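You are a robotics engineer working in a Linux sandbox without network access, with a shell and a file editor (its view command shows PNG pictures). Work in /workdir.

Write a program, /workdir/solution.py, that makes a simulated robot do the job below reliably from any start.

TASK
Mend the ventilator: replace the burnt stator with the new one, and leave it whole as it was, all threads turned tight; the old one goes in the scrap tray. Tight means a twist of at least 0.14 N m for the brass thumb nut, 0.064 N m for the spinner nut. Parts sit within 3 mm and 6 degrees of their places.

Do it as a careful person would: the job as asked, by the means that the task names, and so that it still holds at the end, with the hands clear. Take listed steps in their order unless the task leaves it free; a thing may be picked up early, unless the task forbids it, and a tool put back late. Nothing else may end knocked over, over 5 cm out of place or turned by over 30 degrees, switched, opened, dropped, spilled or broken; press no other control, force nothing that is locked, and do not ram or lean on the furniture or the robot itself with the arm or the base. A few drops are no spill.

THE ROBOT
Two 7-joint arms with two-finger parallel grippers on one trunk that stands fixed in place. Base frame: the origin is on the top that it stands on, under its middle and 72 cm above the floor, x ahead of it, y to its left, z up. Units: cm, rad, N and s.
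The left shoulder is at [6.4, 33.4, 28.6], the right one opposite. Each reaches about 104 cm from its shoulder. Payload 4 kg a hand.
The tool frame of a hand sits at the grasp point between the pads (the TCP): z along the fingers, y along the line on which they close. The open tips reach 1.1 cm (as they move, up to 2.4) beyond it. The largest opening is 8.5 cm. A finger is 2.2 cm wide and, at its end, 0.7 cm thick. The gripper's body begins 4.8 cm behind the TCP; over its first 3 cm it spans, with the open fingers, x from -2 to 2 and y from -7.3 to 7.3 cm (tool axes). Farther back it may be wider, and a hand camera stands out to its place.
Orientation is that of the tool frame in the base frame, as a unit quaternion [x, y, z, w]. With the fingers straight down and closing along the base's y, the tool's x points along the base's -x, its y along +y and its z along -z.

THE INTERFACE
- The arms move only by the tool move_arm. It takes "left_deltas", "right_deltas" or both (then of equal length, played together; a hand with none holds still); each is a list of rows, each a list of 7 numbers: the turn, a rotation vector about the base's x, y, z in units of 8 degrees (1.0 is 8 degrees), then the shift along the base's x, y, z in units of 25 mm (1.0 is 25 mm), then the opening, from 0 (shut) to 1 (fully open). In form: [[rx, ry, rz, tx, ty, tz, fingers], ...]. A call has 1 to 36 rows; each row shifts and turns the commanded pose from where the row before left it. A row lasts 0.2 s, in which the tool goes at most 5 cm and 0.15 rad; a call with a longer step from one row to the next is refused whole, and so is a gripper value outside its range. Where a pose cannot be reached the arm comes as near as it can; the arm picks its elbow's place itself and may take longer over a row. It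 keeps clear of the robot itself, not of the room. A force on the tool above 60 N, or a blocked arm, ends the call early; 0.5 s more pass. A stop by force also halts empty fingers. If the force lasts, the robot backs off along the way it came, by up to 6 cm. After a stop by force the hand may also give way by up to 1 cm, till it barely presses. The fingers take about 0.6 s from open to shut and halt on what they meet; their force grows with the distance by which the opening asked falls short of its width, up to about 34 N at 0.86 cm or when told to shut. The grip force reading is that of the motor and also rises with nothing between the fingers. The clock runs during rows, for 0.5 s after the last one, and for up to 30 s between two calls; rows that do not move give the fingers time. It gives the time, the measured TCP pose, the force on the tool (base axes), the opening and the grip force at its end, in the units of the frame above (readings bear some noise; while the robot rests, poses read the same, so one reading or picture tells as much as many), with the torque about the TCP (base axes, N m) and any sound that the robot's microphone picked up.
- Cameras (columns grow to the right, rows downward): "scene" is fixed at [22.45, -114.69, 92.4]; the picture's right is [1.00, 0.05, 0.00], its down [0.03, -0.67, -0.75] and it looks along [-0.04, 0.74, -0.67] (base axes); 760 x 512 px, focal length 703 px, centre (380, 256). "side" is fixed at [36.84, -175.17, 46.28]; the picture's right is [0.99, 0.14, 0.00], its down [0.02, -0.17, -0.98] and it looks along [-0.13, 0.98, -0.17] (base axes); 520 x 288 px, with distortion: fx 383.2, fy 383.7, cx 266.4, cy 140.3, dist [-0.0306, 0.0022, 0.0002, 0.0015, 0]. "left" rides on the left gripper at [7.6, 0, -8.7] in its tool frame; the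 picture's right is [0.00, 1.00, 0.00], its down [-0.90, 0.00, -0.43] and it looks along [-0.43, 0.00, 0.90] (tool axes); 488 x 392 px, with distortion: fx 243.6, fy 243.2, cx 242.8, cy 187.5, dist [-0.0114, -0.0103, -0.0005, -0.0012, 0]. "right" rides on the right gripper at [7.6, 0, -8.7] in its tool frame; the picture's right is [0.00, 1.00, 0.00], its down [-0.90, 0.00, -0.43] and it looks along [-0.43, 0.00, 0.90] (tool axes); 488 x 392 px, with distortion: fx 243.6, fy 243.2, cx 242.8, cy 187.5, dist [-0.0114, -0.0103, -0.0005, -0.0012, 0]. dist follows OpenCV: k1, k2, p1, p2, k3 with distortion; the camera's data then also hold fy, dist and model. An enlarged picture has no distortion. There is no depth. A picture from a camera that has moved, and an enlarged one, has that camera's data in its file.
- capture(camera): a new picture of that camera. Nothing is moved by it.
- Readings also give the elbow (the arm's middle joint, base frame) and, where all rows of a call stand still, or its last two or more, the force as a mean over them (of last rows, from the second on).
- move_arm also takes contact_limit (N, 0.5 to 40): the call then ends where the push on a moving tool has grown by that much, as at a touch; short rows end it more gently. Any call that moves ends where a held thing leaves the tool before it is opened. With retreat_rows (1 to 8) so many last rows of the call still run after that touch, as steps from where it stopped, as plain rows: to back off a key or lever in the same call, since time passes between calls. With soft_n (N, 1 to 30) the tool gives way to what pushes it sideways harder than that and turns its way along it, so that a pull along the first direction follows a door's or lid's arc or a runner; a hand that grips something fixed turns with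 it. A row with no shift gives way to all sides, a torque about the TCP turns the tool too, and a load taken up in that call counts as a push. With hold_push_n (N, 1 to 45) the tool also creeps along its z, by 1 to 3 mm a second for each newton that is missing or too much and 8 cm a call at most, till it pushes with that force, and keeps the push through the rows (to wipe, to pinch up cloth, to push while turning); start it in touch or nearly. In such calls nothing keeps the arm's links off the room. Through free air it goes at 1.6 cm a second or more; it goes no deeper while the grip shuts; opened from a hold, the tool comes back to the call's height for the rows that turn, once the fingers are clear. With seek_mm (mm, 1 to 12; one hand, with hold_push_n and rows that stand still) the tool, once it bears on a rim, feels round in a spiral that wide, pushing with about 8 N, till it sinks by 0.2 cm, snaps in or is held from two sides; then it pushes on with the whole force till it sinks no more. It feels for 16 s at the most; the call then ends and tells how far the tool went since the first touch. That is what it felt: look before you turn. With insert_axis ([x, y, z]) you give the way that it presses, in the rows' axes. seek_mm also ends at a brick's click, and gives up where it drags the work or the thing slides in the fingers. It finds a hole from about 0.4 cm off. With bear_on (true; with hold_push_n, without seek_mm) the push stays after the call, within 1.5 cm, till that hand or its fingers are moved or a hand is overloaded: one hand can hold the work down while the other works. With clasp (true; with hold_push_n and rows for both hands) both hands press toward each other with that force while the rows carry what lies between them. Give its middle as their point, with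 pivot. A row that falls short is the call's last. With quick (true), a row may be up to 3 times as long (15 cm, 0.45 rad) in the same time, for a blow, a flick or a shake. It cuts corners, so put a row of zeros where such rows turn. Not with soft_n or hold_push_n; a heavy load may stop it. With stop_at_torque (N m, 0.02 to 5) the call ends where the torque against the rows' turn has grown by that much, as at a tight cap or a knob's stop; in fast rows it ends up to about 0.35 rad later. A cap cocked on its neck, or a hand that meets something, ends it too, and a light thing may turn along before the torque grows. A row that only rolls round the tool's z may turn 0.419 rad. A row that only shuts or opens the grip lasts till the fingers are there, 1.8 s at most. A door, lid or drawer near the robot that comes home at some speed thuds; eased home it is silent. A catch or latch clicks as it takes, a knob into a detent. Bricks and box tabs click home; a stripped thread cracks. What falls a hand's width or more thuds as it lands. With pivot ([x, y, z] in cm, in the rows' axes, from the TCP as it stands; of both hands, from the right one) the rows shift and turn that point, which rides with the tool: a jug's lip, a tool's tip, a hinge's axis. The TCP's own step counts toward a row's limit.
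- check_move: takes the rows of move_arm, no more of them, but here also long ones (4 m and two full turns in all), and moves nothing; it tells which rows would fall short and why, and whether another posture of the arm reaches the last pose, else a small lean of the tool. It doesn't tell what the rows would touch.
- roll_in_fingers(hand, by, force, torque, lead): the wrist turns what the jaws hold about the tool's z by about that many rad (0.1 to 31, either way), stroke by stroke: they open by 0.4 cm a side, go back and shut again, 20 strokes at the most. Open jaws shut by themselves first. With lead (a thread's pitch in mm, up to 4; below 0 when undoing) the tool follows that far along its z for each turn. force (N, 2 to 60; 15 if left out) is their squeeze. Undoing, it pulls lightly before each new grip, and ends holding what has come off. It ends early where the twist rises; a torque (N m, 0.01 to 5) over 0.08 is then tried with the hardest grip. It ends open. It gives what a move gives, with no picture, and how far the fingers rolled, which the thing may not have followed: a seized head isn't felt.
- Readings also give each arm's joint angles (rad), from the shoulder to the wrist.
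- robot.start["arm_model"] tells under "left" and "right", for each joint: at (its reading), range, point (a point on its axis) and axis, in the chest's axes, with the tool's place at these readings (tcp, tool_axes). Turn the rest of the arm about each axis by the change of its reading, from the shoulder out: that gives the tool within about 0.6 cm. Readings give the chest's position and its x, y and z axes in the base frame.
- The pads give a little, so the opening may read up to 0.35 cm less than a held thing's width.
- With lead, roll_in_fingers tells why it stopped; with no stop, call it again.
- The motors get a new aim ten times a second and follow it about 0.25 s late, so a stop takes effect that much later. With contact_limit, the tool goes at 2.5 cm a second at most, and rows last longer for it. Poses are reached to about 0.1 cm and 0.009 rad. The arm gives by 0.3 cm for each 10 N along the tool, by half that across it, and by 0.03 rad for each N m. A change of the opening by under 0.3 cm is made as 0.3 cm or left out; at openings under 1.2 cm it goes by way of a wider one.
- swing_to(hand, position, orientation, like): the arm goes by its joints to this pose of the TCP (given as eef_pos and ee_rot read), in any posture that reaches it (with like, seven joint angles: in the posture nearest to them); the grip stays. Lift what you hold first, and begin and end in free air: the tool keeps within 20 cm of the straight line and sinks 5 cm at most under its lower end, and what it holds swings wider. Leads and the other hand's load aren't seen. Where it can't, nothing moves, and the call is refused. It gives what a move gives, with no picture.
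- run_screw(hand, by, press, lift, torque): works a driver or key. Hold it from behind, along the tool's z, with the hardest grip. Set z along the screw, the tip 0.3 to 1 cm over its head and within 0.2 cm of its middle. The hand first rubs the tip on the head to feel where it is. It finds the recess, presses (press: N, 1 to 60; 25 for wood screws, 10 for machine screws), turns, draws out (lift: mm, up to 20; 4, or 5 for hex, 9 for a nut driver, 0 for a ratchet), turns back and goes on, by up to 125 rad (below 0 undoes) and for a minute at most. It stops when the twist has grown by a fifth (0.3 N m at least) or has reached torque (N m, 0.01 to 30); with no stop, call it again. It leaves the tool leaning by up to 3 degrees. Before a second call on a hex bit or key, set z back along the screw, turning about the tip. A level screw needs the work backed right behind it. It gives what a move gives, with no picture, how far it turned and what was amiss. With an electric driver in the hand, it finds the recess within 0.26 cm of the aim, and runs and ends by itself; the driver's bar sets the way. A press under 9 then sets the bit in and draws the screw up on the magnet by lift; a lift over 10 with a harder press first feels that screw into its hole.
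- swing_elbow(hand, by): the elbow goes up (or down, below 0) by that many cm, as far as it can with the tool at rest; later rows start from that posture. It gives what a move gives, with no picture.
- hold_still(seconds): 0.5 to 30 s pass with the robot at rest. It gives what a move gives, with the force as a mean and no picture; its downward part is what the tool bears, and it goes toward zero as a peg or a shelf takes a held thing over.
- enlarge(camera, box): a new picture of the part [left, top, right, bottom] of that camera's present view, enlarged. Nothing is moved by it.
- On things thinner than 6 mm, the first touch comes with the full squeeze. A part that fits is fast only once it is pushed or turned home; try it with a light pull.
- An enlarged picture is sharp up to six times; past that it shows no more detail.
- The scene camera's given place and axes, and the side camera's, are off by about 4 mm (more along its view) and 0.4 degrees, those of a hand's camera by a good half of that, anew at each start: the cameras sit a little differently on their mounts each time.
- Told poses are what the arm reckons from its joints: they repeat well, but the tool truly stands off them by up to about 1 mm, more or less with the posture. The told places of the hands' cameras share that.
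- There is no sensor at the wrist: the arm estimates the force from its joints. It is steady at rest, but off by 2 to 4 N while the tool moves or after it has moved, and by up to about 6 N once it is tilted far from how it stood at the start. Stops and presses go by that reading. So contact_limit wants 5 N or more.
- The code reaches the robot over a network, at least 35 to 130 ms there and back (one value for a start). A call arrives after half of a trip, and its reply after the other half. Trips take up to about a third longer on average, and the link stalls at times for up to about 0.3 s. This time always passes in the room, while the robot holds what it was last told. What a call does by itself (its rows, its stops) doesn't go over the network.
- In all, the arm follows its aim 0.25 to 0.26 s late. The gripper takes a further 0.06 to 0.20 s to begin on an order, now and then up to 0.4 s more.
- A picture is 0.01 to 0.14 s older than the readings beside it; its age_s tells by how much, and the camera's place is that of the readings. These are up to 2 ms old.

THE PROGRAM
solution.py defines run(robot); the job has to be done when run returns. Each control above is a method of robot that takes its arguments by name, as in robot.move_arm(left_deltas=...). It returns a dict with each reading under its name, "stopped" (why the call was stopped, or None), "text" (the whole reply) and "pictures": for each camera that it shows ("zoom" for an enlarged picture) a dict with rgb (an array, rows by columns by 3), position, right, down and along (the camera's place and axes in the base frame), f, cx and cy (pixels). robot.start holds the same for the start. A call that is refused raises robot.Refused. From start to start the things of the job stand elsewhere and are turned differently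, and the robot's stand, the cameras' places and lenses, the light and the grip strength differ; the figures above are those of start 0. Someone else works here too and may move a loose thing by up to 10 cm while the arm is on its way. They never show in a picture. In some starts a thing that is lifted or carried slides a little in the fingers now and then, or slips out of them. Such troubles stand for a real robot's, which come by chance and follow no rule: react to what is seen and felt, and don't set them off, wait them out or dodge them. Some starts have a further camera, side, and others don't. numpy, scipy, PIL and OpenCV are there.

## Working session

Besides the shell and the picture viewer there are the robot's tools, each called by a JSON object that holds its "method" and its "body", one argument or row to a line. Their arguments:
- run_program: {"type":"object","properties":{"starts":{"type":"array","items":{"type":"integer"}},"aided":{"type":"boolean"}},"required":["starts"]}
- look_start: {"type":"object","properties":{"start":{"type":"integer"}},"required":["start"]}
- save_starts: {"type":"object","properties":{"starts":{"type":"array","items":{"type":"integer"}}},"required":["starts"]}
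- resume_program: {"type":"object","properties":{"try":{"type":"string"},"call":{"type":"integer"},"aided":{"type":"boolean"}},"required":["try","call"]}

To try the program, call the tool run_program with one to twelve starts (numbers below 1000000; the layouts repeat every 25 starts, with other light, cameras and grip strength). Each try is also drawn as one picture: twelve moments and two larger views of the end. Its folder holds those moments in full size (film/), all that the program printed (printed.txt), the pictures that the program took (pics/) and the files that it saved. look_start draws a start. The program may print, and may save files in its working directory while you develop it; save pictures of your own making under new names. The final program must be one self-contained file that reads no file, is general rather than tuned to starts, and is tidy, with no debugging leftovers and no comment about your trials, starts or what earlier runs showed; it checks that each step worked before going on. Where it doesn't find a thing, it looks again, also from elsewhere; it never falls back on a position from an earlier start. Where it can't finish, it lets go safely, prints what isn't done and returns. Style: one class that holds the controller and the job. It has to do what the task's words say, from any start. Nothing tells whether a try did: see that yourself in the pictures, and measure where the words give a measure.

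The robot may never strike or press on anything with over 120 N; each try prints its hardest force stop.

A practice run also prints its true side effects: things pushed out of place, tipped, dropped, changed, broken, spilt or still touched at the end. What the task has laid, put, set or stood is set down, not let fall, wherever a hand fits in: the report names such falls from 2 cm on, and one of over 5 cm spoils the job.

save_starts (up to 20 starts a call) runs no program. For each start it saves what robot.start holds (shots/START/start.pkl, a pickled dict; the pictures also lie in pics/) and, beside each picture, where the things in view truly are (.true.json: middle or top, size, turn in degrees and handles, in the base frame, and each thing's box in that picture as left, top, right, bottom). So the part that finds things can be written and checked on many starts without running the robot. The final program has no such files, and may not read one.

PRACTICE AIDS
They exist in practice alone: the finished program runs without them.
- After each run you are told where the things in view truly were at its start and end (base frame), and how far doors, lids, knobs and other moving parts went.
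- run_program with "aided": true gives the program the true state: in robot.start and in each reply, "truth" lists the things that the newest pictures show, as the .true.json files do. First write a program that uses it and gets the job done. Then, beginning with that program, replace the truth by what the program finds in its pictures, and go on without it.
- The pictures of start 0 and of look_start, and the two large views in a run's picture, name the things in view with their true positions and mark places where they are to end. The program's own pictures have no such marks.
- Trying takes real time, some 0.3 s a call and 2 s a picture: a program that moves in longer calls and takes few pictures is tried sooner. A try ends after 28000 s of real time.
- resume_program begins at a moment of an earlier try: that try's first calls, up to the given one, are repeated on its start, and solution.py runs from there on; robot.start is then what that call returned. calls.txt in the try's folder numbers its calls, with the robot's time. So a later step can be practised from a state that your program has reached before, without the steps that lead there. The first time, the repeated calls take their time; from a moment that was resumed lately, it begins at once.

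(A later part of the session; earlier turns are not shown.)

```bash
cd /workdir; cat src/40_see.py src/45_fit.py src/47_find.py
```

```text
    # ------------------------------------------------------------------ pictures

    def view(self, picture, hand=None, mount=None):
        """A picture with its camera, corrected for how a hand's camera sits on its mount."""
        axes = Rotation.from_matrix(np.stack([picture["right"], picture["down"], picture["along"]], 1)).as_matrix()
        if mount is None:
            mount = self.arm[hand].mount if hand else np.zeros(6)
        return SimpleNamespace(
            picture=picture, hand=hand, rgb=picture["rgb"], eye=picture["position"] + axes @ mount[:3],
            axes=axes @ Rotation.from_rotvec(mount[3:], degrees=True).as_matrix(),
            f=np.array([picture["f"], picture.get("fy", picture["f"])]),
            centre=np.array([picture["cx"], picture["cy"]]) - 0.5, dist=picture.get("dist"), slopes={})

    @staticmethod
    def distort(view, flat):
        if view.dist is None:
            return flat
        k1, k2, p1, p2, k3 = view.dist
        x, y = np.moveaxis(np.clip(flat, -1.5, 1.5), -1, 0)
        r2 = x * x + y * y
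        scale = 1 + r2 * (k1 + r2 * (k2 + r2 * k3))
        return np.stack([x * scale + 2 * p1 * x * y + p2 * (r2 + 2 * x * x),
                         y * scale + 2 * p2 * x * y + p1 * (r2 + 2 * y * y)], -1)

    @classmethod
    def project(cls, view, points):
        local = (np.asarray(points, float) - view.eye) @ view.axes
        return view.centre + view.f * cls.distort(view, local[..., :2] / np.maximum(local[..., 2:], 1e-3))

    @classmethod
    def land(cls, view, pixels, height):
        """Where the rays through these pixels meet the level plane at a height."""
        flat = seen = (pixels - view.centre) / view.f
        for _ in range(5):
            flat = flat + seen - cls.distort(view, flat)
        rays = np.concatenate([flat, np.ones_like(flat[..., :1])], -1) @ view.axes.T
        return view.eye + rays * (height - view.eye[2]) / rays[..., 2:]

    @staticmethod
    def sample(image, pixels):
        """Values of an image at a two-dimensional array of pixels; zero outside it."""
        pixels = np.clip(pixels, -9, 9999).astype(np.float32)
        return cv2.remap(image, pixels[..., 0], pixels[..., 1], cv2.INTER_LINEAR)

    @staticmethod
    def grid(low, high, step, height=0.0):
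        x, y = np.meshgrid(*(np.arange(a, b, step) for a, b in zip(low[:2], high[:2])), indexing="ij")
        return np.stack([x, y, np.full_like(x, height, dtype=float)], -1)

    def pause(self, hand):
        """Let the arm come to rest."""
        self.now = self.robot.hold_still(seconds=0.5)
        self.check_hold(hand)

    def snap(self, hand):
        self.pause(hand)
        return self.view(self.robot.capture(camera=hand)["pictures"][hand], hand)

    def zoom(self, hand, middle, radius):
        """An enlarged picture of what lies within a radius of a point."""
        self.pause(hand)
        start = self.robot.start
        lens = self.view(start["pictures"][hand], hand)
        then = np.array(start[hand + "_eef_pos"]), Rotation.from_quat(start[hand + "_ee_rot"]).as_matrix()
        point = self.compose(then, self.compose(self.invert(self.pose(hand)), (middle, np.eye(3))))[0]
        size = np.array(lens.rgb.shape[1::-1])
        half = size * np.clip(radius * lens.f[0] / np.linalg.norm(point - lens.eye) / size[1], 1 / 12, 1 / 2)
        pixel = np.clip(self.project(lens, point), half, size - half)
        box = np.r_[pixel - half, pixel + half].round().astype(int).tolist()
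        return self.view(self.robot.enlarge(camera=hand, box=box)["pictures"]["zoom"], hand)

    @staticmethod
    def tints(view):
        """Per pixel: log ratios red over green and green over blue, and log brightness."""
        light = np.log(cv2.GaussianBlur(view.rgb.astype(np.float32), (0, 0), 1.0) + 8)
        return light[..., 0] - light[..., 1], light[..., 1] - light[..., 2], light.mean(2)

    def bench_mask(self, view):
        """The pixels that show the bare, yellow bench."""
        red, yellow, _ = self.tints(view)
        likely = (yellow > 0.38) & (red > -0.02) & (red < 0.32)
        if likely.mean() < 0.02:
            return np.zeros(red.shape, np.float32)
        near = (np.abs(red - np.median(red[likely])) < 0.065) & (np.abs(yellow - np.median(yellow[likely])) < 0.17)
        return ndimage.binary_opening(ndimage.binary_closing(near, iterations=2), iterations=2).astype(np.float32)

    def calibrate(self, hand, views):
        """Find the camera's true seat on the hand: all its pictures must agree on the bench's grain."""
        step = 0.14
        ground = self.grid(self.BENCH_LOW, self.BENCH_HIGH, step)
        plans, matches = [], []
        for view in views:
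            pixels, light = self.project(view, ground), self.tints(view)[2]
            bare = self.sample(self.bench_mask(view), pixels) > 0.99
            flat = self.sample(light, pixels)
            grain = np.clip(128 + 600 * (flat - cv2.GaussianBlur(flat, (0, 0), 5)), 0, 255).astype(np.uint8)
            close = np.linalg.norm(ground - view.eye, axis=2) < 1.5 * view.eye[2]
            plans.append((view, grain, ndimage.binary_erosion(bare & close, iterations=12)))
        for (one, grain, bare), (two, other_grain, other_bare) in combinations(plans, 2):
            marks = cv2.goodFeaturesToTrack(grain, 120, 0.03, 10, mask=(bare & other_bare).astype(np.uint8), blockSize=9)
            if marks is None:
                continue
            moved, _, _ = cv2.calcOpticalFlowPyrLK(grain, other_grain, marks, None, winSize=(19, 19), maxLevel=1)
            back, _, _ = cv2.calcOpticalFlowPyrLK(other_grain, grain, moved, None, winSize=(19, 19), maxLevel=1)
            good = np.linalg.norm(back - marks, axis=2)[:, 0] < 0.4
            spots = [ground[0, 0] + np.c_[found[good, 0, ::-1] * step, np.zeros(good.sum())] for found in (marks, moved)]
            matches.append([(view.picture, self.project(view, spot)) for view, spot in zip((one, two), spots)])

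        def misfit(mount):
            ends = [[self.land(self.view(picture, mount=mount), pixels, 0.0) for picture, pixels in pair] for pair in matches]
            return np.concatenate([((a - b)[:, :2] / 0.05).ravel() for a, b in ends] + [mount / 0.3])

        mount = self.arm[hand].mount
        for scale in (6.0, 1.0):
            mount = least_squares(misfit, mount, loss="cauchy", f_scale=scale).x
        self.arm[hand].mount = mount
        return int((np.abs(misfit(mount)[:-6]) < 2).sum() / 2)

    # ------------------------------------------------------------------ matching shapes to pictures

    @staticmethod
    @cache
    def rim(radius, half_x=0.0, half_y=0.0):
        """Evenly spaced points round a rounded rectangle, and the directions in which it runs there."""
        angles = np.radians(np.arange(2.5, 365, 5.0))
        path = np.exp(1j * angles) * radius + np.sign(np.cos(angles)) * half_x + 1j * np.sign(np.sin(angles)) * half_y
        run = np.r_[0.0, np.cumsum(np.abs(np.diff(path)))]
        at = np.linspace(0, run[-1], int(min(12 + 3 * run[-1], 64)), endpoint=False) + 0.01
        here, ahead = np.interp(at, run, path), np.interp(at + 0.01, run, path)
        return [np.c_[z.real, z.imag, np.zeros(len(z))] for z in (here, (ahead - here) / np.abs(ahead - here))]

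    def contours(self, shape, pose, eye):
        """Points on the edges of a shape that an eye can see, with the edges' directions, in the shape's frame."""
        eye, found, solids = pose[1].T @ (eye - pose[0]), [], []
        for x, y, radius, bottom, top, *halves in self.SHAPES[shape]:
            points, ways = self.rim(radius, *halves)
            points = points + [x, y, 0]
            slant = (ways[:, 1] * (eye[0] - points[:, 0]) - ways[:, 0] * (eye[1] - points[:, 1])) / np.linalg.norm(eye)
            facing, knurled = slant > 0, (slant > 0.7) & (shape in self.THREADS and radius > 1.0)
            if bottom is not None and top > bottom:
                solids.append(((x, y), halves or 0.0, radius, bottom, top))
                for level, open_to_eye in ((top, eye[2] > top), (bottom, eye[2] < bottom)):
                    found.append(np.hstack([points + level * self.UP, ways])[facing | open_to_eye])
                for corner in points[knurled | (facing != np.roll(facing, 1))]:
                    found += [[*corner[:2], level, *self.UP] for level in np.arange(bottom + 0.2, top, 0.25)]
            elif (eye[2] > top) == (bottom is not None):
                found.append(np.hstack([points + top * self.UP, ways]))
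        if shape == "spinner":
            middle, radius = self.DOME[0] * self.UP, self.DOME[1]
            found[0] = found[0][((found[0][:, :3] - middle) * (eye - found[0][:, :3])).sum(1) > 0]
            toward = Rotation.align_vectors(eye - middle, self.UP)[0].as_matrix()
            points, ways = self.rim(radius)
            points = middle + (points + self.UP * radius ** 2 / np.linalg.norm(eye - middle)) @ toward.T
            found.append(np.hstack([points, ways @ toward.T])[points[:, 2] > solids[0][-1]])
        found = np.vstack(found)
        rays = found[:, None, :3] + np.arange(0.2, 3.0, 0.3)[:, None] * eye / np.linalg.norm(eye)
        hidden = np.zeros(len(found), bool)
        for centre, halves, radius, bottom, top in solids if len(solids) > 1 else ():
            inside = np.linalg.norm(np.maximum(np.abs(rays[..., :2] - centre) - halves, 0), axis=2) < radius - 0.1
            hidden |= (inside & (rays[..., 2] > bottom + 0.05) & (rays[..., 2] < top - 0.05)).any(1)
        return found[~hidden].reshape(-1, 2, 3).transpose(1, 0, 2)

    @staticmethod
    def slopes(view, blur):
        """Per pixel: the products xx, xy and yy of the colour gradient, scaled so that clear edges peak near one."""
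        if blur not in view.slopes:
            light = cv2.GaussianBlur(np.sqrt(view.rgb.astype(np.float32)), (0, 0), blur)
            light += 1.5 * (light - light.mean(2, keepdims=True))
            x, y = cv2.Sobel(light, -1, 1, 0), cv2.Sobel(light, -1, 0, 1)
            products = np.stack([(x * x).sum(2), (x * y).sum(2), (y * y).sum(2)], -1)
            steep = np.sqrt(products[..., 0] + products[..., 2])
            peak = cv2.dilate(steep, np.ones((1 + 2 * int(1.5 * blur + 1),) * 2, np.uint8))
            view.slopes[blur] = products / (peak + 1.5 * np.median(steep) + 0.01)[..., None] ** 2
        return view.slopes[blur]

    def agreement(self, view, contours, places, turn, blur):
        """For each place: how well these contours lie on the picture's edges, blurred by so many cm; from 0 to 1."""
        blur *= view.f[0] / np.linalg.norm(view.eye - places.mean(0))
        slopes = self.slopes(view, 1.15 ** max(0, round(np.log(blur) / np.log(1.15))))
        points = places[:, None] + contours[0] @ turn.T
        pixels, middle = self.project(view, points), points[len(points) // 2]
        x, y = (self.project(view, middle + 0.02 * contours[1] @ turn.T) - pixels[len(points) // 2]).T
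        xx, xy, yy = np.moveaxis(self.sample(slopes, pixels), -1, 0)
        along = np.maximum(xx * x * x + 2 * xy * x * y + yy * y * y, 0) / (x * x + y * y + 1e-12)
        return np.maximum(np.sqrt(np.maximum(xx + yy - along, 0)) - np.sqrt(along), 0).mean(1)

    def extent(self, shape):
        """A shape's greatest radius, and the point on its axis about which it is turned while it is fitted."""
        radius = max(edge[2] + np.hypot(*edge[:2]) + max(edge[5:], default=0) for edge in self.SHAPES[shape])
        return radius, self.UP * (self.PARTS[shape].height / 2 if shape in self.PARTS else 0.0)

    def scan(self, views, shape, middle, turns, shifts, blur):
        """For each rotation of a shape the pose with the best of these shifts of its middle; the best first."""
        tries, pivot = [], self.extent(shape)[1]
        for turn in turns:
            place = middle - turn @ pivot
            contours = [self.contours(shape, (place, turn), view.eye) for view in views]
            scores = np.mean([self.agreement(view, edges, place + shifts, turn, blur) for view, edges in zip(views, contours)], axis=0)
            tries.append((self.merit(scores.max(), contours), (place + shifts[scores.argmax()], turn)))
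        return [pose for _, pose in sorted(tries, key=lambda item: -item[0])]

    @staticmethod
    def merit(agreement, contours):
        """Of two poses that agree equally well, the one that explains more edges is the likelier."""
        return (agreement - 0.15) * np.sqrt(sum(edges.shape[1] for edges in contours))

    def polish(self, views, shape, pose, moves, blurs):
        """The best pose nearby and its agreement; moves: the steps, as shift and rotation vector, that it may take."""
        def moved(change):
            turn = Rotation.from_rotvec(change @ moves[:, 3:]).as_matrix() @ pose[1]
            return pose[0] + change @ moves[:, :3] + (pose[1] - turn) @ pivot, turn

        def misfit(change):
            place, turn = moved(change)
            return -np.mean([self.agreement(view, edges, place[None], turn, blur) for view, edges in zip(views, contours)])

        pivot = self.extent(shape)[1]
        options = dict(xatol=0.02, fatol=1e-3, initial_simplex=0.6 * np.eye(len(moves) + 1, len(moves), -1))
        for blur in blurs:
            contours = [self.contours(shape, pose, view.eye) for view in views]
            result = minimize(misfit, np.zeros(len(moves)), method="Nelder-Mead", options=options)
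            pose = moved(result.x)
        return pose, -result.fun

    def fit(self, views, shape, pose, spans, frame=np.eye(3)):
        """The pose near a given one in which a shape fits the pictures best, and how well it does.

        spans: how far it may lie off along the x, y and z of frame, in yaw and in pitch.
        """
        spans, (radius, pivot) = np.r_[spans, np.zeros(5 - len(spans))], self.extent(shape)
        pixel = min(np.linalg.norm(view.eye - pose[0]) / view.f[0] for view in views)
        step = max(2.5 * pixel, spans[:3].max() / 20)
        steps = step * np.array([1, 1, 3, 1.5 / radius, 3 / radius])
        counts = np.r_[spans[:3], np.radians(spans[3:])] // steps
        ranges = [np.arange(-count, count + 1) * unit for count, unit in zip(counts, steps)]
        turns = [Rotation.from_rotvec(frame @ [0, pitch, yaw]).as_matrix() @ pose[1] for yaw, pitch in product(*ranges[3:])]
        shifts = np.array(list(product(*ranges[:3]))) @ frame.T
        best = self.scan(views, shape, pose[0] + pose[1] @ pivot, turns, shifts, 0.7 * step)[0]
        moves = np.kron(np.eye(2), frame.T)[[0, 1, 2, 5, 4]] * steps[:, None]
        return self.polish(views, shape, best, moves[spans > 0], (0.7 * step, 1.3 * pixel))

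    def fit_freely(self, views, kind, middle):
        """The pose of a part that lies anyhow with its middle near a point, and how well it fits the pictures."""
        part, radius = self.PARTS[kind], self.extent(kind)[0]
        step, turns = 0.17 * radius, []
        rolls = np.arange(0, part.period, 15.0) if kind in ("stator", "shell") else [0.0]
        for tilt in np.arange(0, part.tilts + 1, 15.0):
            sides = np.linspace(0, 360, max(1, round(24 * np.sin(np.radians(tilt)))), endpoint=False)
            turns += [Rotation.from_euler("ZYZ", (side, tilt, roll), degrees=True).as_matrix() for side, roll in product(sides, rolls)]
        reach = range(-15, 16) if kind == "impeller" else range(-3, 4)
        shifts = np.array(list(product(reach, reach, 2.5 * np.arange(-5, 6)))) * step
        fits, pixel = [], np.linalg.norm(views[0].eye - middle) / views[0].f[0]
        for pose in self.scan(views, kind, middle, turns, shifts, 0.6 * step):
            if all(pose[1][:, 2] @ other[1][:, 2] < 0.9 for other, _ in fits):
                moves = np.kron(np.diag([step, step / radius]), pose[1].T)[:5 if len(rolls) == 1 else 6]
                fits.append(self.polish(views, kind, pose, moves, (0.6 * step, 0.3 * step, 1.3 * pixel)))
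                if len(fits) == (6 if part.radius > 2.0 else 24):
                    break
        return max(fits, key=lambda fit: self.merit(fit[1], [self.contours(kind, fit[0], view.eye) for view in views]))

    # ------------------------------------------------------------------ recognising things

    def looks(self, name):
        return self.LOOKS.get(name) or self.LOOKS[self.kind(name)]

    def coloured(self, view, name):
        """The pixels that have a thing's colour."""
        looks, (red, yellow, light) = self.looks(name), self.tints(view)
        fits = (np.abs(np.dstack([red, yellow]) - self.arm[view.hand].tint - looks.tint) < looks.leeway).all(2)
        return (fits & (looks.shade * (light - 4.55) >= -0.15)).astype(np.float32)

    def share(self, view, name, pose):
        """How much of a thing at this pose shows its colour, or a glint."""
        looks = self.looks(name)
        points = [self.heading(angle) * radius + self.UP * looks.level
                  for angle in range(0, 360, 15) for radius in np.linspace(*looks.ring, 5)[1:]]
        shown = np.maximum(self.coloured(view, name), view.rgb[..., :2].min(2) > 245)
        return self.sample(shown, self.project(view, [pose[0] + points @ pose[1].T])).mean()

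    def blobs(self, views, name, heights):
        """Places at these heights where the pictures have a thing's colour in its size, with a rating, the best first."""
        looks = self.looks(name)
        step, shown = looks.beyond / 12, [self.coloured(view, name) for view in views]
        radii = np.hypot(*np.mgrid[-16:17, -16:17]) * step
        on, off = (radii >= looks.ring[0]) & (radii <= looks.ring[1]), np.abs(radii / step - 14) < 2
        eye = np.mean([view.eye for view in views], axis=0)
        low, high = np.maximum(self.BENCH_LOW, eye[:2] - 1.4 * eye[2]), np.minimum(self.BENCH_HIGH, eye[:2] + 1.4 * eye[2])
        levels, ratings = [self.grid(low, high, step, height) for height in heights], []
        for places in levels:
            seen = np.mean([self.sample(mask, self.project(view, places)) for view, mask in zip(views, shown)], axis=0)
            rating = cv2.GaussianBlur(cv2.filter2D(seen.astype(np.float32), -1, on / on.sum() - off / off.sum()), (0, 0), 1.5)
            ratings.append(rating * (np.linalg.norm(places - eye, axis=2) < 1.7 * (eye[2] - places[..., 2])))
        level, rating = np.argmax(ratings, axis=0), np.max(ratings, axis=0)
        peaks = np.argwhere((rating > 0.2) & (rating == ndimage.maximum_filter(rating, 19)))
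        return sorted(((rating[i, j], levels[level[i, j]][i, j].tolist()) for i, j in peaks), reverse=True)

    def blade_yaw(self, views, place, near, sector=(0, 360)):
        """The impeller's yaw, as the one of its three likenesses that is nearest to a given yaw."""
        angles = np.arange(*sector, 2.0)
        rings = [[place + radius * self.heading(angle) + 1.2 * self.UP for angle in angles] for radius in (4, 5, 6, 7)]
        teal = sum(self.sample(self.coloured(view, "impeller"), self.project(view, rings)).sum(0) for view in views)
        blade = np.degrees(np.angle(teal @ np.exp(3j * np.radians(angles)))) / 3
        return near + self.wrap(blade - 96.4 - near, 120)

    def tray_view(self, view):
        """The picture reduced to tray and bench, so that nothing in front of them adds an edge."""
        red = self.coloured(view, "tray")
        nearest = ndimage.distance_transform_edt(red + self.bench_mask(view) == 0, return_indices=True)[1]
        return self.view(dict(view.picture, rgb=np.dstack([50 + 100 * red[tuple(nearest)]] * 3)), view.hand)

    def tray_as_booked(self, view):
        """Whether the picture has the tray's colour, and no bench, inside its booked rim, and none of that colour round it."""
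        place, turn = self.things["tray"]
        points = self.grid((-10.5, -10.5), (11, 11), 0.5, 2.5)
        pixels, out = self.project(view, place + points @ turn.T), np.abs(points[..., :2]).max(2)
        red, bench = self.sample(self.coloured(view, "tray"), pixels), self.sample(self.bench_mask(view), pixels)
        return red[out < 6.2].mean() > 0.08 and bench[out < 6.2].mean() < 0.015 and red[out > 8.2].mean() < 0.015

    def recognise(self, view, name, pose, reach, twist):
        """The pose of a thing that a close look shows near the given one, or None."""
        kind = self.kind(name)
        spans = (reach, reach, 0, twist if kind in ("stator", "shell", "tray") else 0)
        found, agreement = self.fit([self.tray_view(view) if kind == "tray" else view], kind, pose, spans)
        sure = self.looks(name).sure
        if agreement > sure and (self.share(view, name, found) > 0.15 or name in self.built and agreement > 1.25 * sure):
            return found
        return None

    def inspect(self, hand, name, pose=None):
        """Take a close look at a thing where it is booked, or roughly at a pose, and book it. Returns whether it is there."""
        looks, rough = self.looks(name), pose is not None
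        pose = pose or self.things[name]
        view = self.zoom(hand, pose[0] + self.UP * (3.0 if name == "impeller" else looks.level), looks.field)
        twist = (90 if name == "shell" else 45) if rough else 10
        found = self.recognise(view, name, pose, min(0.4 * looks.field + 0.2, 3.0), twist)
        if found is None:
            return False
        self.things[name] = found
        self.built.discard(name)
        if name in self.seats and np.linalg.norm(found[0] - self.entry(name)) < 0.9:
            self.built.add(name)
        if name == "impeller" or name == "spinner" and name in self.built:
            place, yaw = self.things["impeller"][0], self.yaw(self.things["impeller"])
            self.things["impeller"] = place, self.spin(self.blade_yaw([self.snap(hand)], place, yaw))
        return True

    def support(self, place):
        """The height of the surface at a place: the base's top, the tray's floor or the bench."""
        for name, halves, height in (("base", (6.5, 7.5), self.BASE_TOP), ("tray", (6.2, 6.2), self.TRAY_FLOOR)):
            if name in self.things and (np.abs((place - self.things[name][0]) @ self.things[name][1])[:2] < halves).all():
                return height
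        return 0.0

    def guesses(self, views, name, heights):
        """The likeliest places of a thing's colour at these heights, leaving out its twin."""
        kind = self.kind(name)
        twins = [pose[0] for other, pose in self.things.items() if other != name and self.kind(other) == kind]
        places = [np.array(place) for _, place in self.blobs(views, name, heights)]
        return [place for place in places if place[0] < self.front + 1.0
                and all(np.linalg.norm((place - twin)[:2]) > 1.0 + self.PARTS[kind].radius / 2 for twin in twins)][:3]

    def sight(self, view, name):
        """Look closely at whatever may be a thing upright on the bench in the picture just taken. Returns whether it is found."""
        turn = self.things[name][1] if name in self.things else np.eye(3)
        return any(self.inspect(view.hand, name, (place * [1, 1, 0], turn))
                   for place in self.guesses([view], name, [self.looks(name).level]))

    def inspect_held(self, hand):
        """See how the part sits in the fingers. Returns whether it is still held as it was taken."""
        held = self.arm[hand].held
        kind, looks, pose = self.kind(held.name), self.looks(held.name), self.compose(self.pose(hand), held.pose)
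        view = self.zoom(hand, pose[0] + self.UP * 0.7 * self.part(held.name).height, looks.field - 0.5)
        frame, twist = self.spin(self.hand_yaw(hand)), 4 if kind in ("stator", "shell") else 0
        found, agreement = self.fit([view], kind, pose, (0.9, 0.15, 0.9, twist, 0 if kind == "spinner" else 12), frame)
        if agreement < 0.85 * looks.sure:
            return False
        sunk, tilt = pose[0][2] - found[0][2], np.degrees(Rotation.from_matrix(found[1] @ pose[1].T).as_rotvec() @ frame[:, 1])
        if abs(sunk) < 0.3 and abs(tilt) < 3.0:
            found, tilt = self.fit([view], kind, pose, (0.9, 0.15, 0, twist), frame)[0], 0.0
        held.pose = self.compose(self.invert(self.pose(hand)), found)
        return sunk < 0.6 and abs(tilt) < 4.0

    def inspect_seat(self, hand, name):
        """Measure the studs or the shaft that a part is to go on."""
        kind, (place, turn) = self.kind(name), self.seats[name]
        shape, height, field = {"stator": ("studs", 7.0, 6.4), "shell": ("studs", 7.0, 6.4), "nut": ("stud", 8.5, 2.2),
                                "spinner": ("impeller", 13.8, 3.0)}.get(kind, ("shaft", 13.0, 2.2))
        view = self.zoom(hand, np.r_[place[:2], height], field)
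        pose = np.r_[place[:2], self.part("impeller").seat if shape == "impeller" else 0.0], turn
        found, agreement = self.fit([view], shape, pose, (0.5, 0.5, 0, 4 if shape == "studs" else 0))
        if agreement > 0.3:
            self.seats[name] = np.r_[found[0][:2], place[2]], found[1]
```

```bash
cd /workdir; cat src/50_survey.py src/60_handle.py
```

```text
    # ------------------------------------------------------------------ finding things

    def lookouts(self, hand, place, height, count):
        """Reachable poses that look down on a place from different sides, in the order of the wrist's turn."""
        for lean in (0, -25, 25):
            yaws = np.arange(0, 360, 20.0)
            turns = self.tool(yaws, lean)
            places = place - height * turns[:, :, 2]
            usable = np.flatnonzero(self.ease(hand, places, turns, self.FULL_GAP) > -3.0)
            if len(usable) >= 4:
                wrist = self.postures(hand, places[usable], turns[usable])[0][:, 6]
                order = [usable[index] for index in np.argsort(wrist) if abs(wrist[index]) < 2.3]
                if len(order) >= 4:
                    picks = [order[round(index)] for index in np.linspace(0, len(order) - 1, count)]
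                    return list(zip(places[picks], turns[picks]))
        return []

    def vantage(self, place, height, count):
        """The hand that is the better placed to look at a place, and its lookouts."""
        hands = sorted(self.HANDS, key=lambda hand: abs(np.linalg.norm(self.arm[hand].points[0] - place) - 42.0))
        for higher, hand in product((0.0, 7.0, 14.0), hands):
            if poses := self.lookouts(hand, place, height + higher, count):
                break
        return hand, poses

    def tour(self, hand, poses):
        """Go to those of the poses that the hand can get to, and give a picture at each."""
        self.rest(self.other(hand))
        for pose in poses:
            try:
                self.travel(hand, pose, self.FULL_GAP)
            except self.Blocked:
                continue
            yield self.snap(hand)

    def overlooks(self, hand):
        """Poses that together show this hand's half of the bench."""
        side = self.arm[hand].side
        return [(np.array([x, y * side, 36.0]), self.tool(yaw * side, lean))
                for x, y, yaw, lean in ((28, 55, 75, -20), (34, 42, 20, 0), (26, 16, -25, 0), (22, -8, -50, -15))]

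    def chart(self, views):
        """Note the bare bench; whatever else stands on it and is not known becomes an obstacle."""
        bare = np.zeros_like(self.bare)
        for view in views:
            close = np.linalg.norm(self.cells - view.eye, axis=2) < 2.0 * view.eye[2]
            bare |= close & (self.sample(self.bench_mask(view), self.project(view, self.cells)) > 0.99)
        pieces = ndimage.label(ndimage.binary_opening(bare, iterations=2))[0]
        self.bare = pieces == np.argmax(np.bincount(pieces[pieces > 0], minlength=2))
        self.columns = np.zeros((0, 4))
        self.bounds = np.percentile(self.cells[self.bare][:, 1], (0.5, 99.5)) + [-25.0, 25.0]
        self.front = np.percentile(np.where(self.bare, self.cells[..., 0], -99).max(0), 70)
        known = self.distances(self.cells.reshape(-1, 3)).reshape(self.bare.shape) < 2.0
        bench = ndimage.binary_closing(self.bare | known, iterations=2) | self.bare
        depth = ndimage.distance_transform_edt(~bench) * self.CELL
        behind = np.maximum.accumulate(self.bare[::-1], axis=0)[::-1]
        solid = (behind & (depth > 0.9) & (depth < 12))[::5, ::5]
        self.columns = np.c_[self.cells[::5, ::5][solid][:, :2], np.full(solid.sum(), 1.8),
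                             np.minimum(30.0, 4.0 + 2.5 * depth[::5, ::5][solid])]

    def distances(self, places, skip=()):
        """How far these places lie from the nearest thing that stands on the bench."""
        columns = np.vstack([self.obstacles(skip), np.r_[self.MAST[0, :2], 8.0, 0.0]])
        return np.concatenate([(np.linalg.norm(chunk[:, None, :2] - columns[:, :2], axis=2) - columns[:, 2]).min(1)
                               for chunk in np.array_split(places, 1 + len(places) // 3000)])

    def clearing(self, hand):
        """A place with much bare bench round it, over which the hand can turn freely."""
        share = ndimage.uniform_filter(self.bare.astype(float), 41)[::8, ::8].ravel()
        places, yaws = self.cells[::8, ::8].reshape(-1, 3)[share > 0.45], np.arange(0, 360, 60.0)
        ease = self.ease(hand, np.repeat(places + 14.0 * self.UP, len(yaws), axis=0),
                         self.tool(np.tile(yaws, len(places))), self.FULL_GAP)
        free = (ease.reshape(len(places), -1) > -2.0).mean(1)
        return places[np.argmax(free + share[share > 0.45] - np.linalg.norm(places - self.things["base"][0], axis=1) / 120)]

    def survey(self):
        """Look the bench over, calibrate the hands' cameras and find the ventilator, the new stator and the tray."""
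        for hand in sorted(self.HANDS, key=lambda hand: -abs(self.arm[hand].aim[0][1])):
            self.raise_elbow(hand)
            self.rest(hand)
        views = []

        def gather(hand, poses):
            for view in self.tour(hand, poses):
                views.append(view)
                bench = [np.dstack(self.tints(own)[:2])[self.bench_mask(own) > 0] for own in views if own.hand == hand]
                self.arm[hand].tint = np.median(np.vstack(bench + [self.arm[hand].tint]), axis=0)
                for name in {"tray", "new stator"} - set(self.things):
                    self.sight(view, name)

        for hand in self.HANDS:
            gather(hand, self.overlooks(hand))
        blades = self.part("impeller").seat + self.looks("impeller").level
        fans = [blob for view in views for blob in self.blobs([view], "impeller", [blades])]
        if not fans:
            raise RuntimeError("the ventilator is nowhere to be seen")
        fan = np.array(max(fans)[1]) * [1, 1, 0]
        self.place_fan((fan, np.eye(3)), 0.0)
        self.helper, self.worker = sorted(self.HANDS, key=lambda hand: np.linalg.norm(self.arm[hand].points[0] - fan))
        first = len(views)
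        gather(self.worker, self.lookouts(self.worker, fan, 28.0, 4))
        close = slice(first, len(views))
        self.chart(views)
        for hand in (self.helper, self.worker):
            gather(hand, self.lookouts(hand, self.clearing(hand), 14.0, 3))
            if self.calibrate(hand, [view for view in views if view.hand == hand]) < 40:
                raise RuntimeError("the %s hand's camera shows too little of the bench" % hand)
        views = [self.view(view.picture, view.hand) for view in views]
        base, agreement = self.fit(views[close] or views, "base", (fan, np.eye(3)), (2.5, 2.5, 0, 90))
        if agreement < 0.18:
            raise RuntimeError("the ventilator's base cannot be made out")
        self.place_fan(base, self.blade_yaw(views[close] or views, base[0] + self.UP * self.part("impeller").seat, 0.0))
        for name in {"tray", "new stator"} - set(self.things):
            self.search(name)
        self.chart(views)

    def look_round(self, name, place):
        """Look for a thing round a place. Returns whether it is found, or None where no hand can look."""
        if name not in self.lost:
            hand, poses = self.vantage(place, 22.0, 3)
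            return any(self.sight(view, name) for view in self.tour(hand, poses)) if poses else None
        hand, poses = self.vantage(place, 20.0 + self.part(name).radius, 4)
        if views := list(self.tour(hand, poses)):
            return any(self.examine(name, point) for point in self.guesses(views, name, np.arange(0.8, 17.0, 1.2)))
        return None

    def search(self, name):
        """Look for a thing where it was expected, then farther and farther away."""
        expected = self.things.get(name, self.things["base"])[0] * [1, 1, 0]
        places, covered = self.cells[::16, ::16][self.bare[::16, ::16]], []
        if self.look_round(name, expected):
            return
        for place in places[np.argsort(np.linalg.norm(places - expected, axis=1))]:
            if all(np.linalg.norm(place - other) > 18.0 for other in covered):
                found = self.look_round(name, place)
                if found:
                    return
                if found is not None:
                    covered.append(place)
        raise RuntimeError("the %s is nowhere to be seen" % name)

    def place_fan(self, base, blades):
        """Book the ventilator's parts as built in, given the pose of its base and the yaw of its blades."""
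        self.things.update(base=base, rotor=base)
        for name in ("burnt stator", "new stator", *self.STACK):
            offset = self.STUDS.get(name, np.zeros(3))
            self.seats[name] = self.compose(base, (offset + self.UP * self.part(name).seat, self.spin(self.bearing(offset))))
        self.seats["impeller"], self.blades_at_first = (self.seats["impeller"][0], self.spin(blades)), blades
        self.built, self.fast = {"burnt stator", *self.STACK}, {"spinner", *self.STUDS}
        self.things.update({name: (self.seats[name][0].copy(), self.seats[name][1]) for name in self.built})

    # ------------------------------------------------------------------ choosing grips and places

    def motor(self):
        """The names of all that is on the base now."""
        return {"base", "rotor"} | self.built

    def opening(self, width):
        return min(self.FULL_GAP, width + 1.4)

    def grip_pose(self, name, place, yaw, lean):
        """The tool pose that grips an upright part at a place; arrays of places and yaws give arrays."""
        part, turn, slant = self.part(name), self.tool(yaw, lean), np.radians(abs(lean))
        beyond = (part.hold - part.floor - 1.1 * np.sin(slant)) / np.cos(slant)
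        return place + self.UP * part.hold + turn[..., 2] * (beyond - self.tip(part.width)), turn

    def backed(self, pose):
        """The pose from which the camera shows what lies between the fingers at the given one."""
        return pose[0] + 7.0 * self.UP - 4.0 * pose[1][..., 2], pose[1]

    def grip_ease(self, name, hand, lean, places, yaws, at_motor=False):
        """The ease of each grip, with its approach."""
        pose = self.grip_pose(name, np.broadcast_to(places, (len(yaws), 3)), yaws, lean)
        gap, skip = self.opening(self.part(name).width), {name} | (self.motor() if at_motor else set())
        ease = self.ease(hand, *pose, gap, skip)
        lift = self.CLEAR - self.part(name).seat if at_motor else 4.5
        for others in (self.backed(pose)[0], pose[0] + lift * self.UP):
            usable = np.isfinite(ease)
            ease[usable] = np.minimum(ease[usable], self.ease(hand, others[usable], pose[1][usable], gap, skip))
        if at_motor:
            twist = yaws - self.yaw(self.seats[name])
            if self.kind(name) == "nut":
                ease[np.abs(self.wrap(twist, 180)) > 16] = -np.inf
            elif name == "shell":
                ease -= np.abs(self.wrap(twist - 45, 180)) / 15
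        return ease

    def grips(self, name, hand, lean):
        """The tool yaws with which this hand could take the part where it is, and their ease."""
        yaws = self.yaw(self.things[name]) + np.arange(0, 360, {"stator": 90.0, "shell": 15.0}.get(self.kind(name), 30.0))
        ease = self.grip_ease(name, hand, lean, self.things[name][0], yaws, name in self.built)
        return yaws[np.isfinite(ease)], ease[np.isfinite(ease)]

    def ways(self, name, at_motor=True):
        """Hands and leans for handling a part, the preferred ones first."""
        hands = (self.helper, self.worker) if self.kind(name) == "stator" else (self.worker, self.helper)
        leans = self.part(name).leans + (() if at_motor else (0, -22, 20, -47, 35))
        return [(hand, lean) for lean in dict.fromkeys(leans) for hand in hands]

    def graspable(self, name):
        """Whether a hand can take an upright part from where it stands on the bench."""
        return any(len(self.grips(name, *way)[0]) for way in self.ways(name, False))

    def spots(self, name):
        """Free places on the bench for a part, the best first."""
        edge = ndimage.distance_transform_edt(ndimage.binary_closing(self.bare, iterations=3)) * self.CELL
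        front = self.front - self.cells[..., 0]
        usable = (edge > 1.5) & (front > 2.2 + self.part(name).width / 2)
        places, front = self.cells[::3, ::3][usable[::3, ::3]], front[::3, ::3][usable[::3, ::3]]
        spare = self.distances(places, {name}) - self.part(name).radius
        for other in {"new stator", *self.lost} & set(self.things) - self.built - {name}:
            spare = np.minimum(spare, np.linalg.norm((places - self.things[other][0])[:, :2], axis=1) - 7.0 - self.part(name).radius)
        cost = (0.1 * np.linalg.norm(places - self.things["base"][0], axis=1)
                + 0.7 * np.maximum(4.0 - spare, 0) + 0.25 * np.maximum(9.0 - front, 0))
        order = np.argsort(cost)
        return places[order][spare[order] > 0.8]

    def landing(self, name, hand, lean, from_yaw, onward=None):
        """The best free place and tool yaw for setting a part down, or None; onward rates them further."""
        spots = self.spots(name)
        for least, chunk in product((-2.5, -5.0), np.array_split(spots, 1 + len(spots) // 12)):
            places, yaws = np.repeat(chunk, 12, axis=0), np.tile(from_yaw + np.arange(-180, 180, 30.0), len(chunk))
            ease = self.grip_ease(name, hand, lean, places, yaws) - np.abs(yaws - from_yaw) / 150
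            usable = np.flatnonzero(ease > least)
            if onward and len(usable):
                usable = usable[onward(places[usable], yaws[usable])]
            if len(usable):
                best = usable[np.argmax(ease[usable])]
                return places[best], yaws[best]
        return None

    def plan_parking(self, name, onward=None):
        """A grip, as hand, lean and yaw, and a place with a yaw for moving a part to the bench."""
        for hand, lean in self.ways(name, name in self.built):
            yaws, ease = self.grips(name, hand, lean)
            landing = self.landing(name, hand, lean, yaws[np.argmax(ease)], onward) if len(yaws) else None
            if landing:
                return (hand, lean, yaws[np.argmax(ease)]), landing
        raise RuntimeError("no hand can move the %s to a free place" % name)

    def plan_carry(self, name, goal, ways, at_motor):
        """A grip, and the goal with a tool yaw, for carrying a part to a pose; None if there is none."""
        turns = self.yaw(goal) - self.yaw(self.things[name]) + np.arange(0, 360, self.part(name).period)
        for hand, lean in ways:
            yaws, ease = self.grips(name, hand, lean)
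            if len(yaws):
                ends = yaws[:, None] + turns
                distinct, index = np.unique(np.round(ends % 360, 3), return_inverse=True)
                ease = (ease[:, None] - np.abs(self.wrap(turns)) / 150
                        + self.grip_ease(name, hand, lean, goal[0], distinct, at_motor)[index.reshape(ends.shape)])
                best = np.unravel_index(np.argmax(ease), ease.shape)
                if np.isfinite(ease[best]):
                    return (hand, lean, yaws[best[0]]), (goal[0], ends[best])
        return None

    def onward(self, name):
        """A test of places and yaws on the bench: can a grip that suits the motor take the part from there?"""
        turns = np.arange(0, 360, 90.0)
        ways = [way for way in self.ways(name)
                if np.isfinite(self.grip_ease(name, *way, self.seats[name][0], self.yaw(self.seats[name]) + turns, True)).any()]
        return lambda places, yaws: np.any([self.grip_ease(name, *way, places, yaws + turn) > -2.5
                                            for way in ways for turn in turns], axis=0)

    # ------------------------------------------------------------------ handling parts

    def close_in(self, hand, pose, leeway=0.0):
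        """Lower the open fingers to a pose, or to a touch within a leeway of it. Returns False after backing out."""
        arm = self.arm[hand]
        start, near = arm.aim, (0.4 * pose[0] + 0.6 * self.backed(pose)[0], pose[1])
        if not self.reaches(hand, [near, pose]):
            arm.barred.append(pose)
        elif self.glide(hand, near) and self.glide(hand, pose, stride=0.5, contact_limit=9):
            self.settle(hand, pose)
            return True
        elif np.linalg.norm(arm.aim[0] - pose[0]) < leeway:
            self.shift(hand, 0.1 * self.UP)
            return True
        self.glide(hand, start, stride=2.0)
        return False

    def pinch(self, hand, width, leeway=0.25):
        """Close the fingers on something of this width. Returns False after letting go and backing out."""
        if abs(self.grip(hand, max(width - 1.2, 0.0)) - width + 0.05) < leeway:
            return True
        self.grip(hand, self.opening(width))
        self.glide(hand, self.backed(self.arm[hand].aim), stride=2.0)
        return False

    def reach_for(self, name, hand, lean, yaw):
        """Look at a part and put the open fingers round it. Returns False when it has to be planned anew."""
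        self.rest(self.other(hand))
        expected = self.things[name]
        self.travel(hand, self.backed(self.grip_pose(name, expected[0], yaw, lean)), self.opening(self.part(name).width))
        if not self.inspect(hand, name):
            if name in self.built or not self.sight(self.snap(hand), name):
                self.lose(name)
            return False
        turned = self.wrap(self.yaw(self.things[name]) - self.yaw(expected))
        if np.linalg.norm(self.things[name][0] - expected[0]) > 0.9 or abs(turned) > 8:
            return False
        return self.close_in(hand, self.grip_pose(name, self.things[name][0], yaw + turned, lean))

    def take(self, name, hand, lean, yaw):
        """Grip a part and lift it clear. Returns whether the hand has it."""
        arm, width = self.arm[hand], self.part(name).width
        if not self.reach_for(name, hand, lean, yaw):
            return False
        if not self.pinch(hand, width):
            self.lose(name)
            return False
        thing = self.things.pop(name)
        place, turn = self.compose(self.invert(self.pose(hand)), thing)
        arm.held = SimpleNamespace(name=name, width=width, lean=lean, pose=(place * [1, 0, 1], turn),
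                                   twist=self.hand_yaw(hand) - self.yaw(thing))
        if name in self.built:
            self.built.remove(name)
            if name == "impeller":
                self.seats[name] = self.seats[name][0], thing[1] @ self.spin(0.6 * self.KEY_PLAY)
            fit = self.STUD_TOP + 0.3 if self.kind(name) in ("stator", "nut") else self.SHAFT_TOP + 0.3
            self.shift(hand, self.UP * (fit - thing[0][2]), stride=0.35)
            self.shift(hand, self.UP * (self.CLEAR - fit), stride=1.5)
        else:
            self.shift(hand, self.UP * 4.0, stride=1.0)
        return True

    def carrying(self, hand, place, yaw):
        """The tool pose that holds the part upright at a place, with about this tool yaw."""
        held = self.arm[hand].held
        return self.compose((place, self.spin(yaw - held.twist)), self.invert(held.pose))

    def held_height(self, hand):
        return self.compose(self.pose(hand), self.arm[hand].held.pose)[0][2]

    def let_go(self, hand, height):
        """Open the fingers round a part that stands at this height, back away and see that it stays."""
        held = self.arm[hand].held
        self.release(hand)
        self.things[held.name][0][2] = height
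        self.grip(hand, self.opening(held.width))
        self.glide(hand, self.backed(self.arm[hand].aim), stride=1.5)
        if held.name in self.lost or not self.inspect(hand, held.name):
            self.lose(held.name)

    def set_down(self, hand, place, yaw):
        """Lower the held part onto a free place. Returns False, still holding it, if something is in the way."""
        arm = self.arm[hand]
        name, hover = arm.held.name, self.carrying(hand, place + 4.5 * self.UP, yaw)
        if np.linalg.norm(hover[0] - arm.aim[0]) > 1.0 or np.abs(hover[1] - arm.aim[1]).max() > 0.1:
            self.travel(hand, hover)
        if name in self.lost or not self.inspect_held(hand):
            self.lose(name)
        leeway = 2.2 if name in self.lost else 0.9
        self.glide(hand, self.carrying(hand, place + 3.5 * self.UP, yaw), stride=1.0, contact_limit=9)
        for _ in range(2):
            self.glide(hand, self.carrying(hand, place - 0.6 * leeway * self.UP, yaw), stride=0.4, contact_limit=6)
            if self.held_height(hand) < place[2] + leeway:
                self.let_go(hand, place[2])
                return True
            self.shift(hand, 0.5 * self.UP)
        self.shift(hand, 4.0 * self.UP, stride=1.5)
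        return False

    def put_aside(self, hand, landing=None):
        """Stand the held part on the bench."""
        arm = self.arm[hand]
        name = arm.held.name
        for _ in range(4):
            landing = landing or self.landing(name, hand, arm.held.lean, self.hand_yaw(hand))
            if landing is None:
                break
            if self.set_down(hand, *landing):
                return
            self.columns = np.vstack([self.columns, (*landing[0][:2], 2.0 + self.part(name).radius, 4.5)])
            landing = None
        raise RuntimeError("there is no free place for the %s" % name)

    def insert(self, hand, yaw):
        """Lower the held part onto its seat, feeling round for the holes; if it does not go home, it stays in the hand."""
        arm = self.arm[hand]
        name, seat = arm.held.name, self.entry(arm.held.name)
        self.travel(hand, self.carrying(hand, np.r_[seat[:2], self.CLEAR], yaw))
        if not self.inspect_held(hand):
            return
        height = {"stator": self.STUD_TOP - 0.6, "nut": self.STUD_TOP + 0.4}.get(self.kind(name), self.SHAFT_TOP + 0.4)
        self.glide(hand, self.carrying(hand, np.r_[seat[:2], self.CLEAR], yaw), stride=1.0)
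        for count, (offset, turn) in enumerate(self.probes(name)):
            if count % 4 == 1 and not self.inspect_held(hand):
                break
            pose = self.carrying(hand, np.r_[seat[:2], height] + offset, yaw + turn)
            self.glide(hand, pose, stride=1.0, contact_limit=12)
            self.settle(hand, pose)
            self.shift(hand, self.UP * (seat[2] - 0.35 - height), stride=0.3, contact_limit=6)
            if self.held_height(hand) < seat[2] + 0.22:
                self.built.add(name)
                self.let_go(hand, seat[2])
                return
            height = self.held_height(hand) + 0.35
            self.shift(hand, 0.35 * self.UP)
        else:
            if name == "impeller":
                self.seats[name] = self.seats[name][0], self.seats[name][1] @ self.spin(120.0)
        self.shift(hand, self.UP * (self.CLEAR - height), stride=0.5)

    def entry(self, name):
        """Where a part comes to rest when it is lowered onto its seat; a nut rests on its thread's start."""
        thread = self.THREADS.get(self.kind(name))
        return self.seats[name][0] + self.UP * (thread.turns * thread.pitch if thread else 0.0)

    def probes(self, name):
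        """Small shifts and turns to try, one after the other, while a part does not go down."""
        turns = {"shell": (1.5, -1.5), "stator": (1.5, -1.5), "impeller": (20, -20, 45, -45)}.get(self.kind(name), ())
        ring = [(0.13 * self.heading(angle), 0.0) for angle in (0, 180, 60, 240, 120, 300)]
        return [(np.zeros(3), turn) for turn in (0.0, 0.0, *turns)] + ring
```

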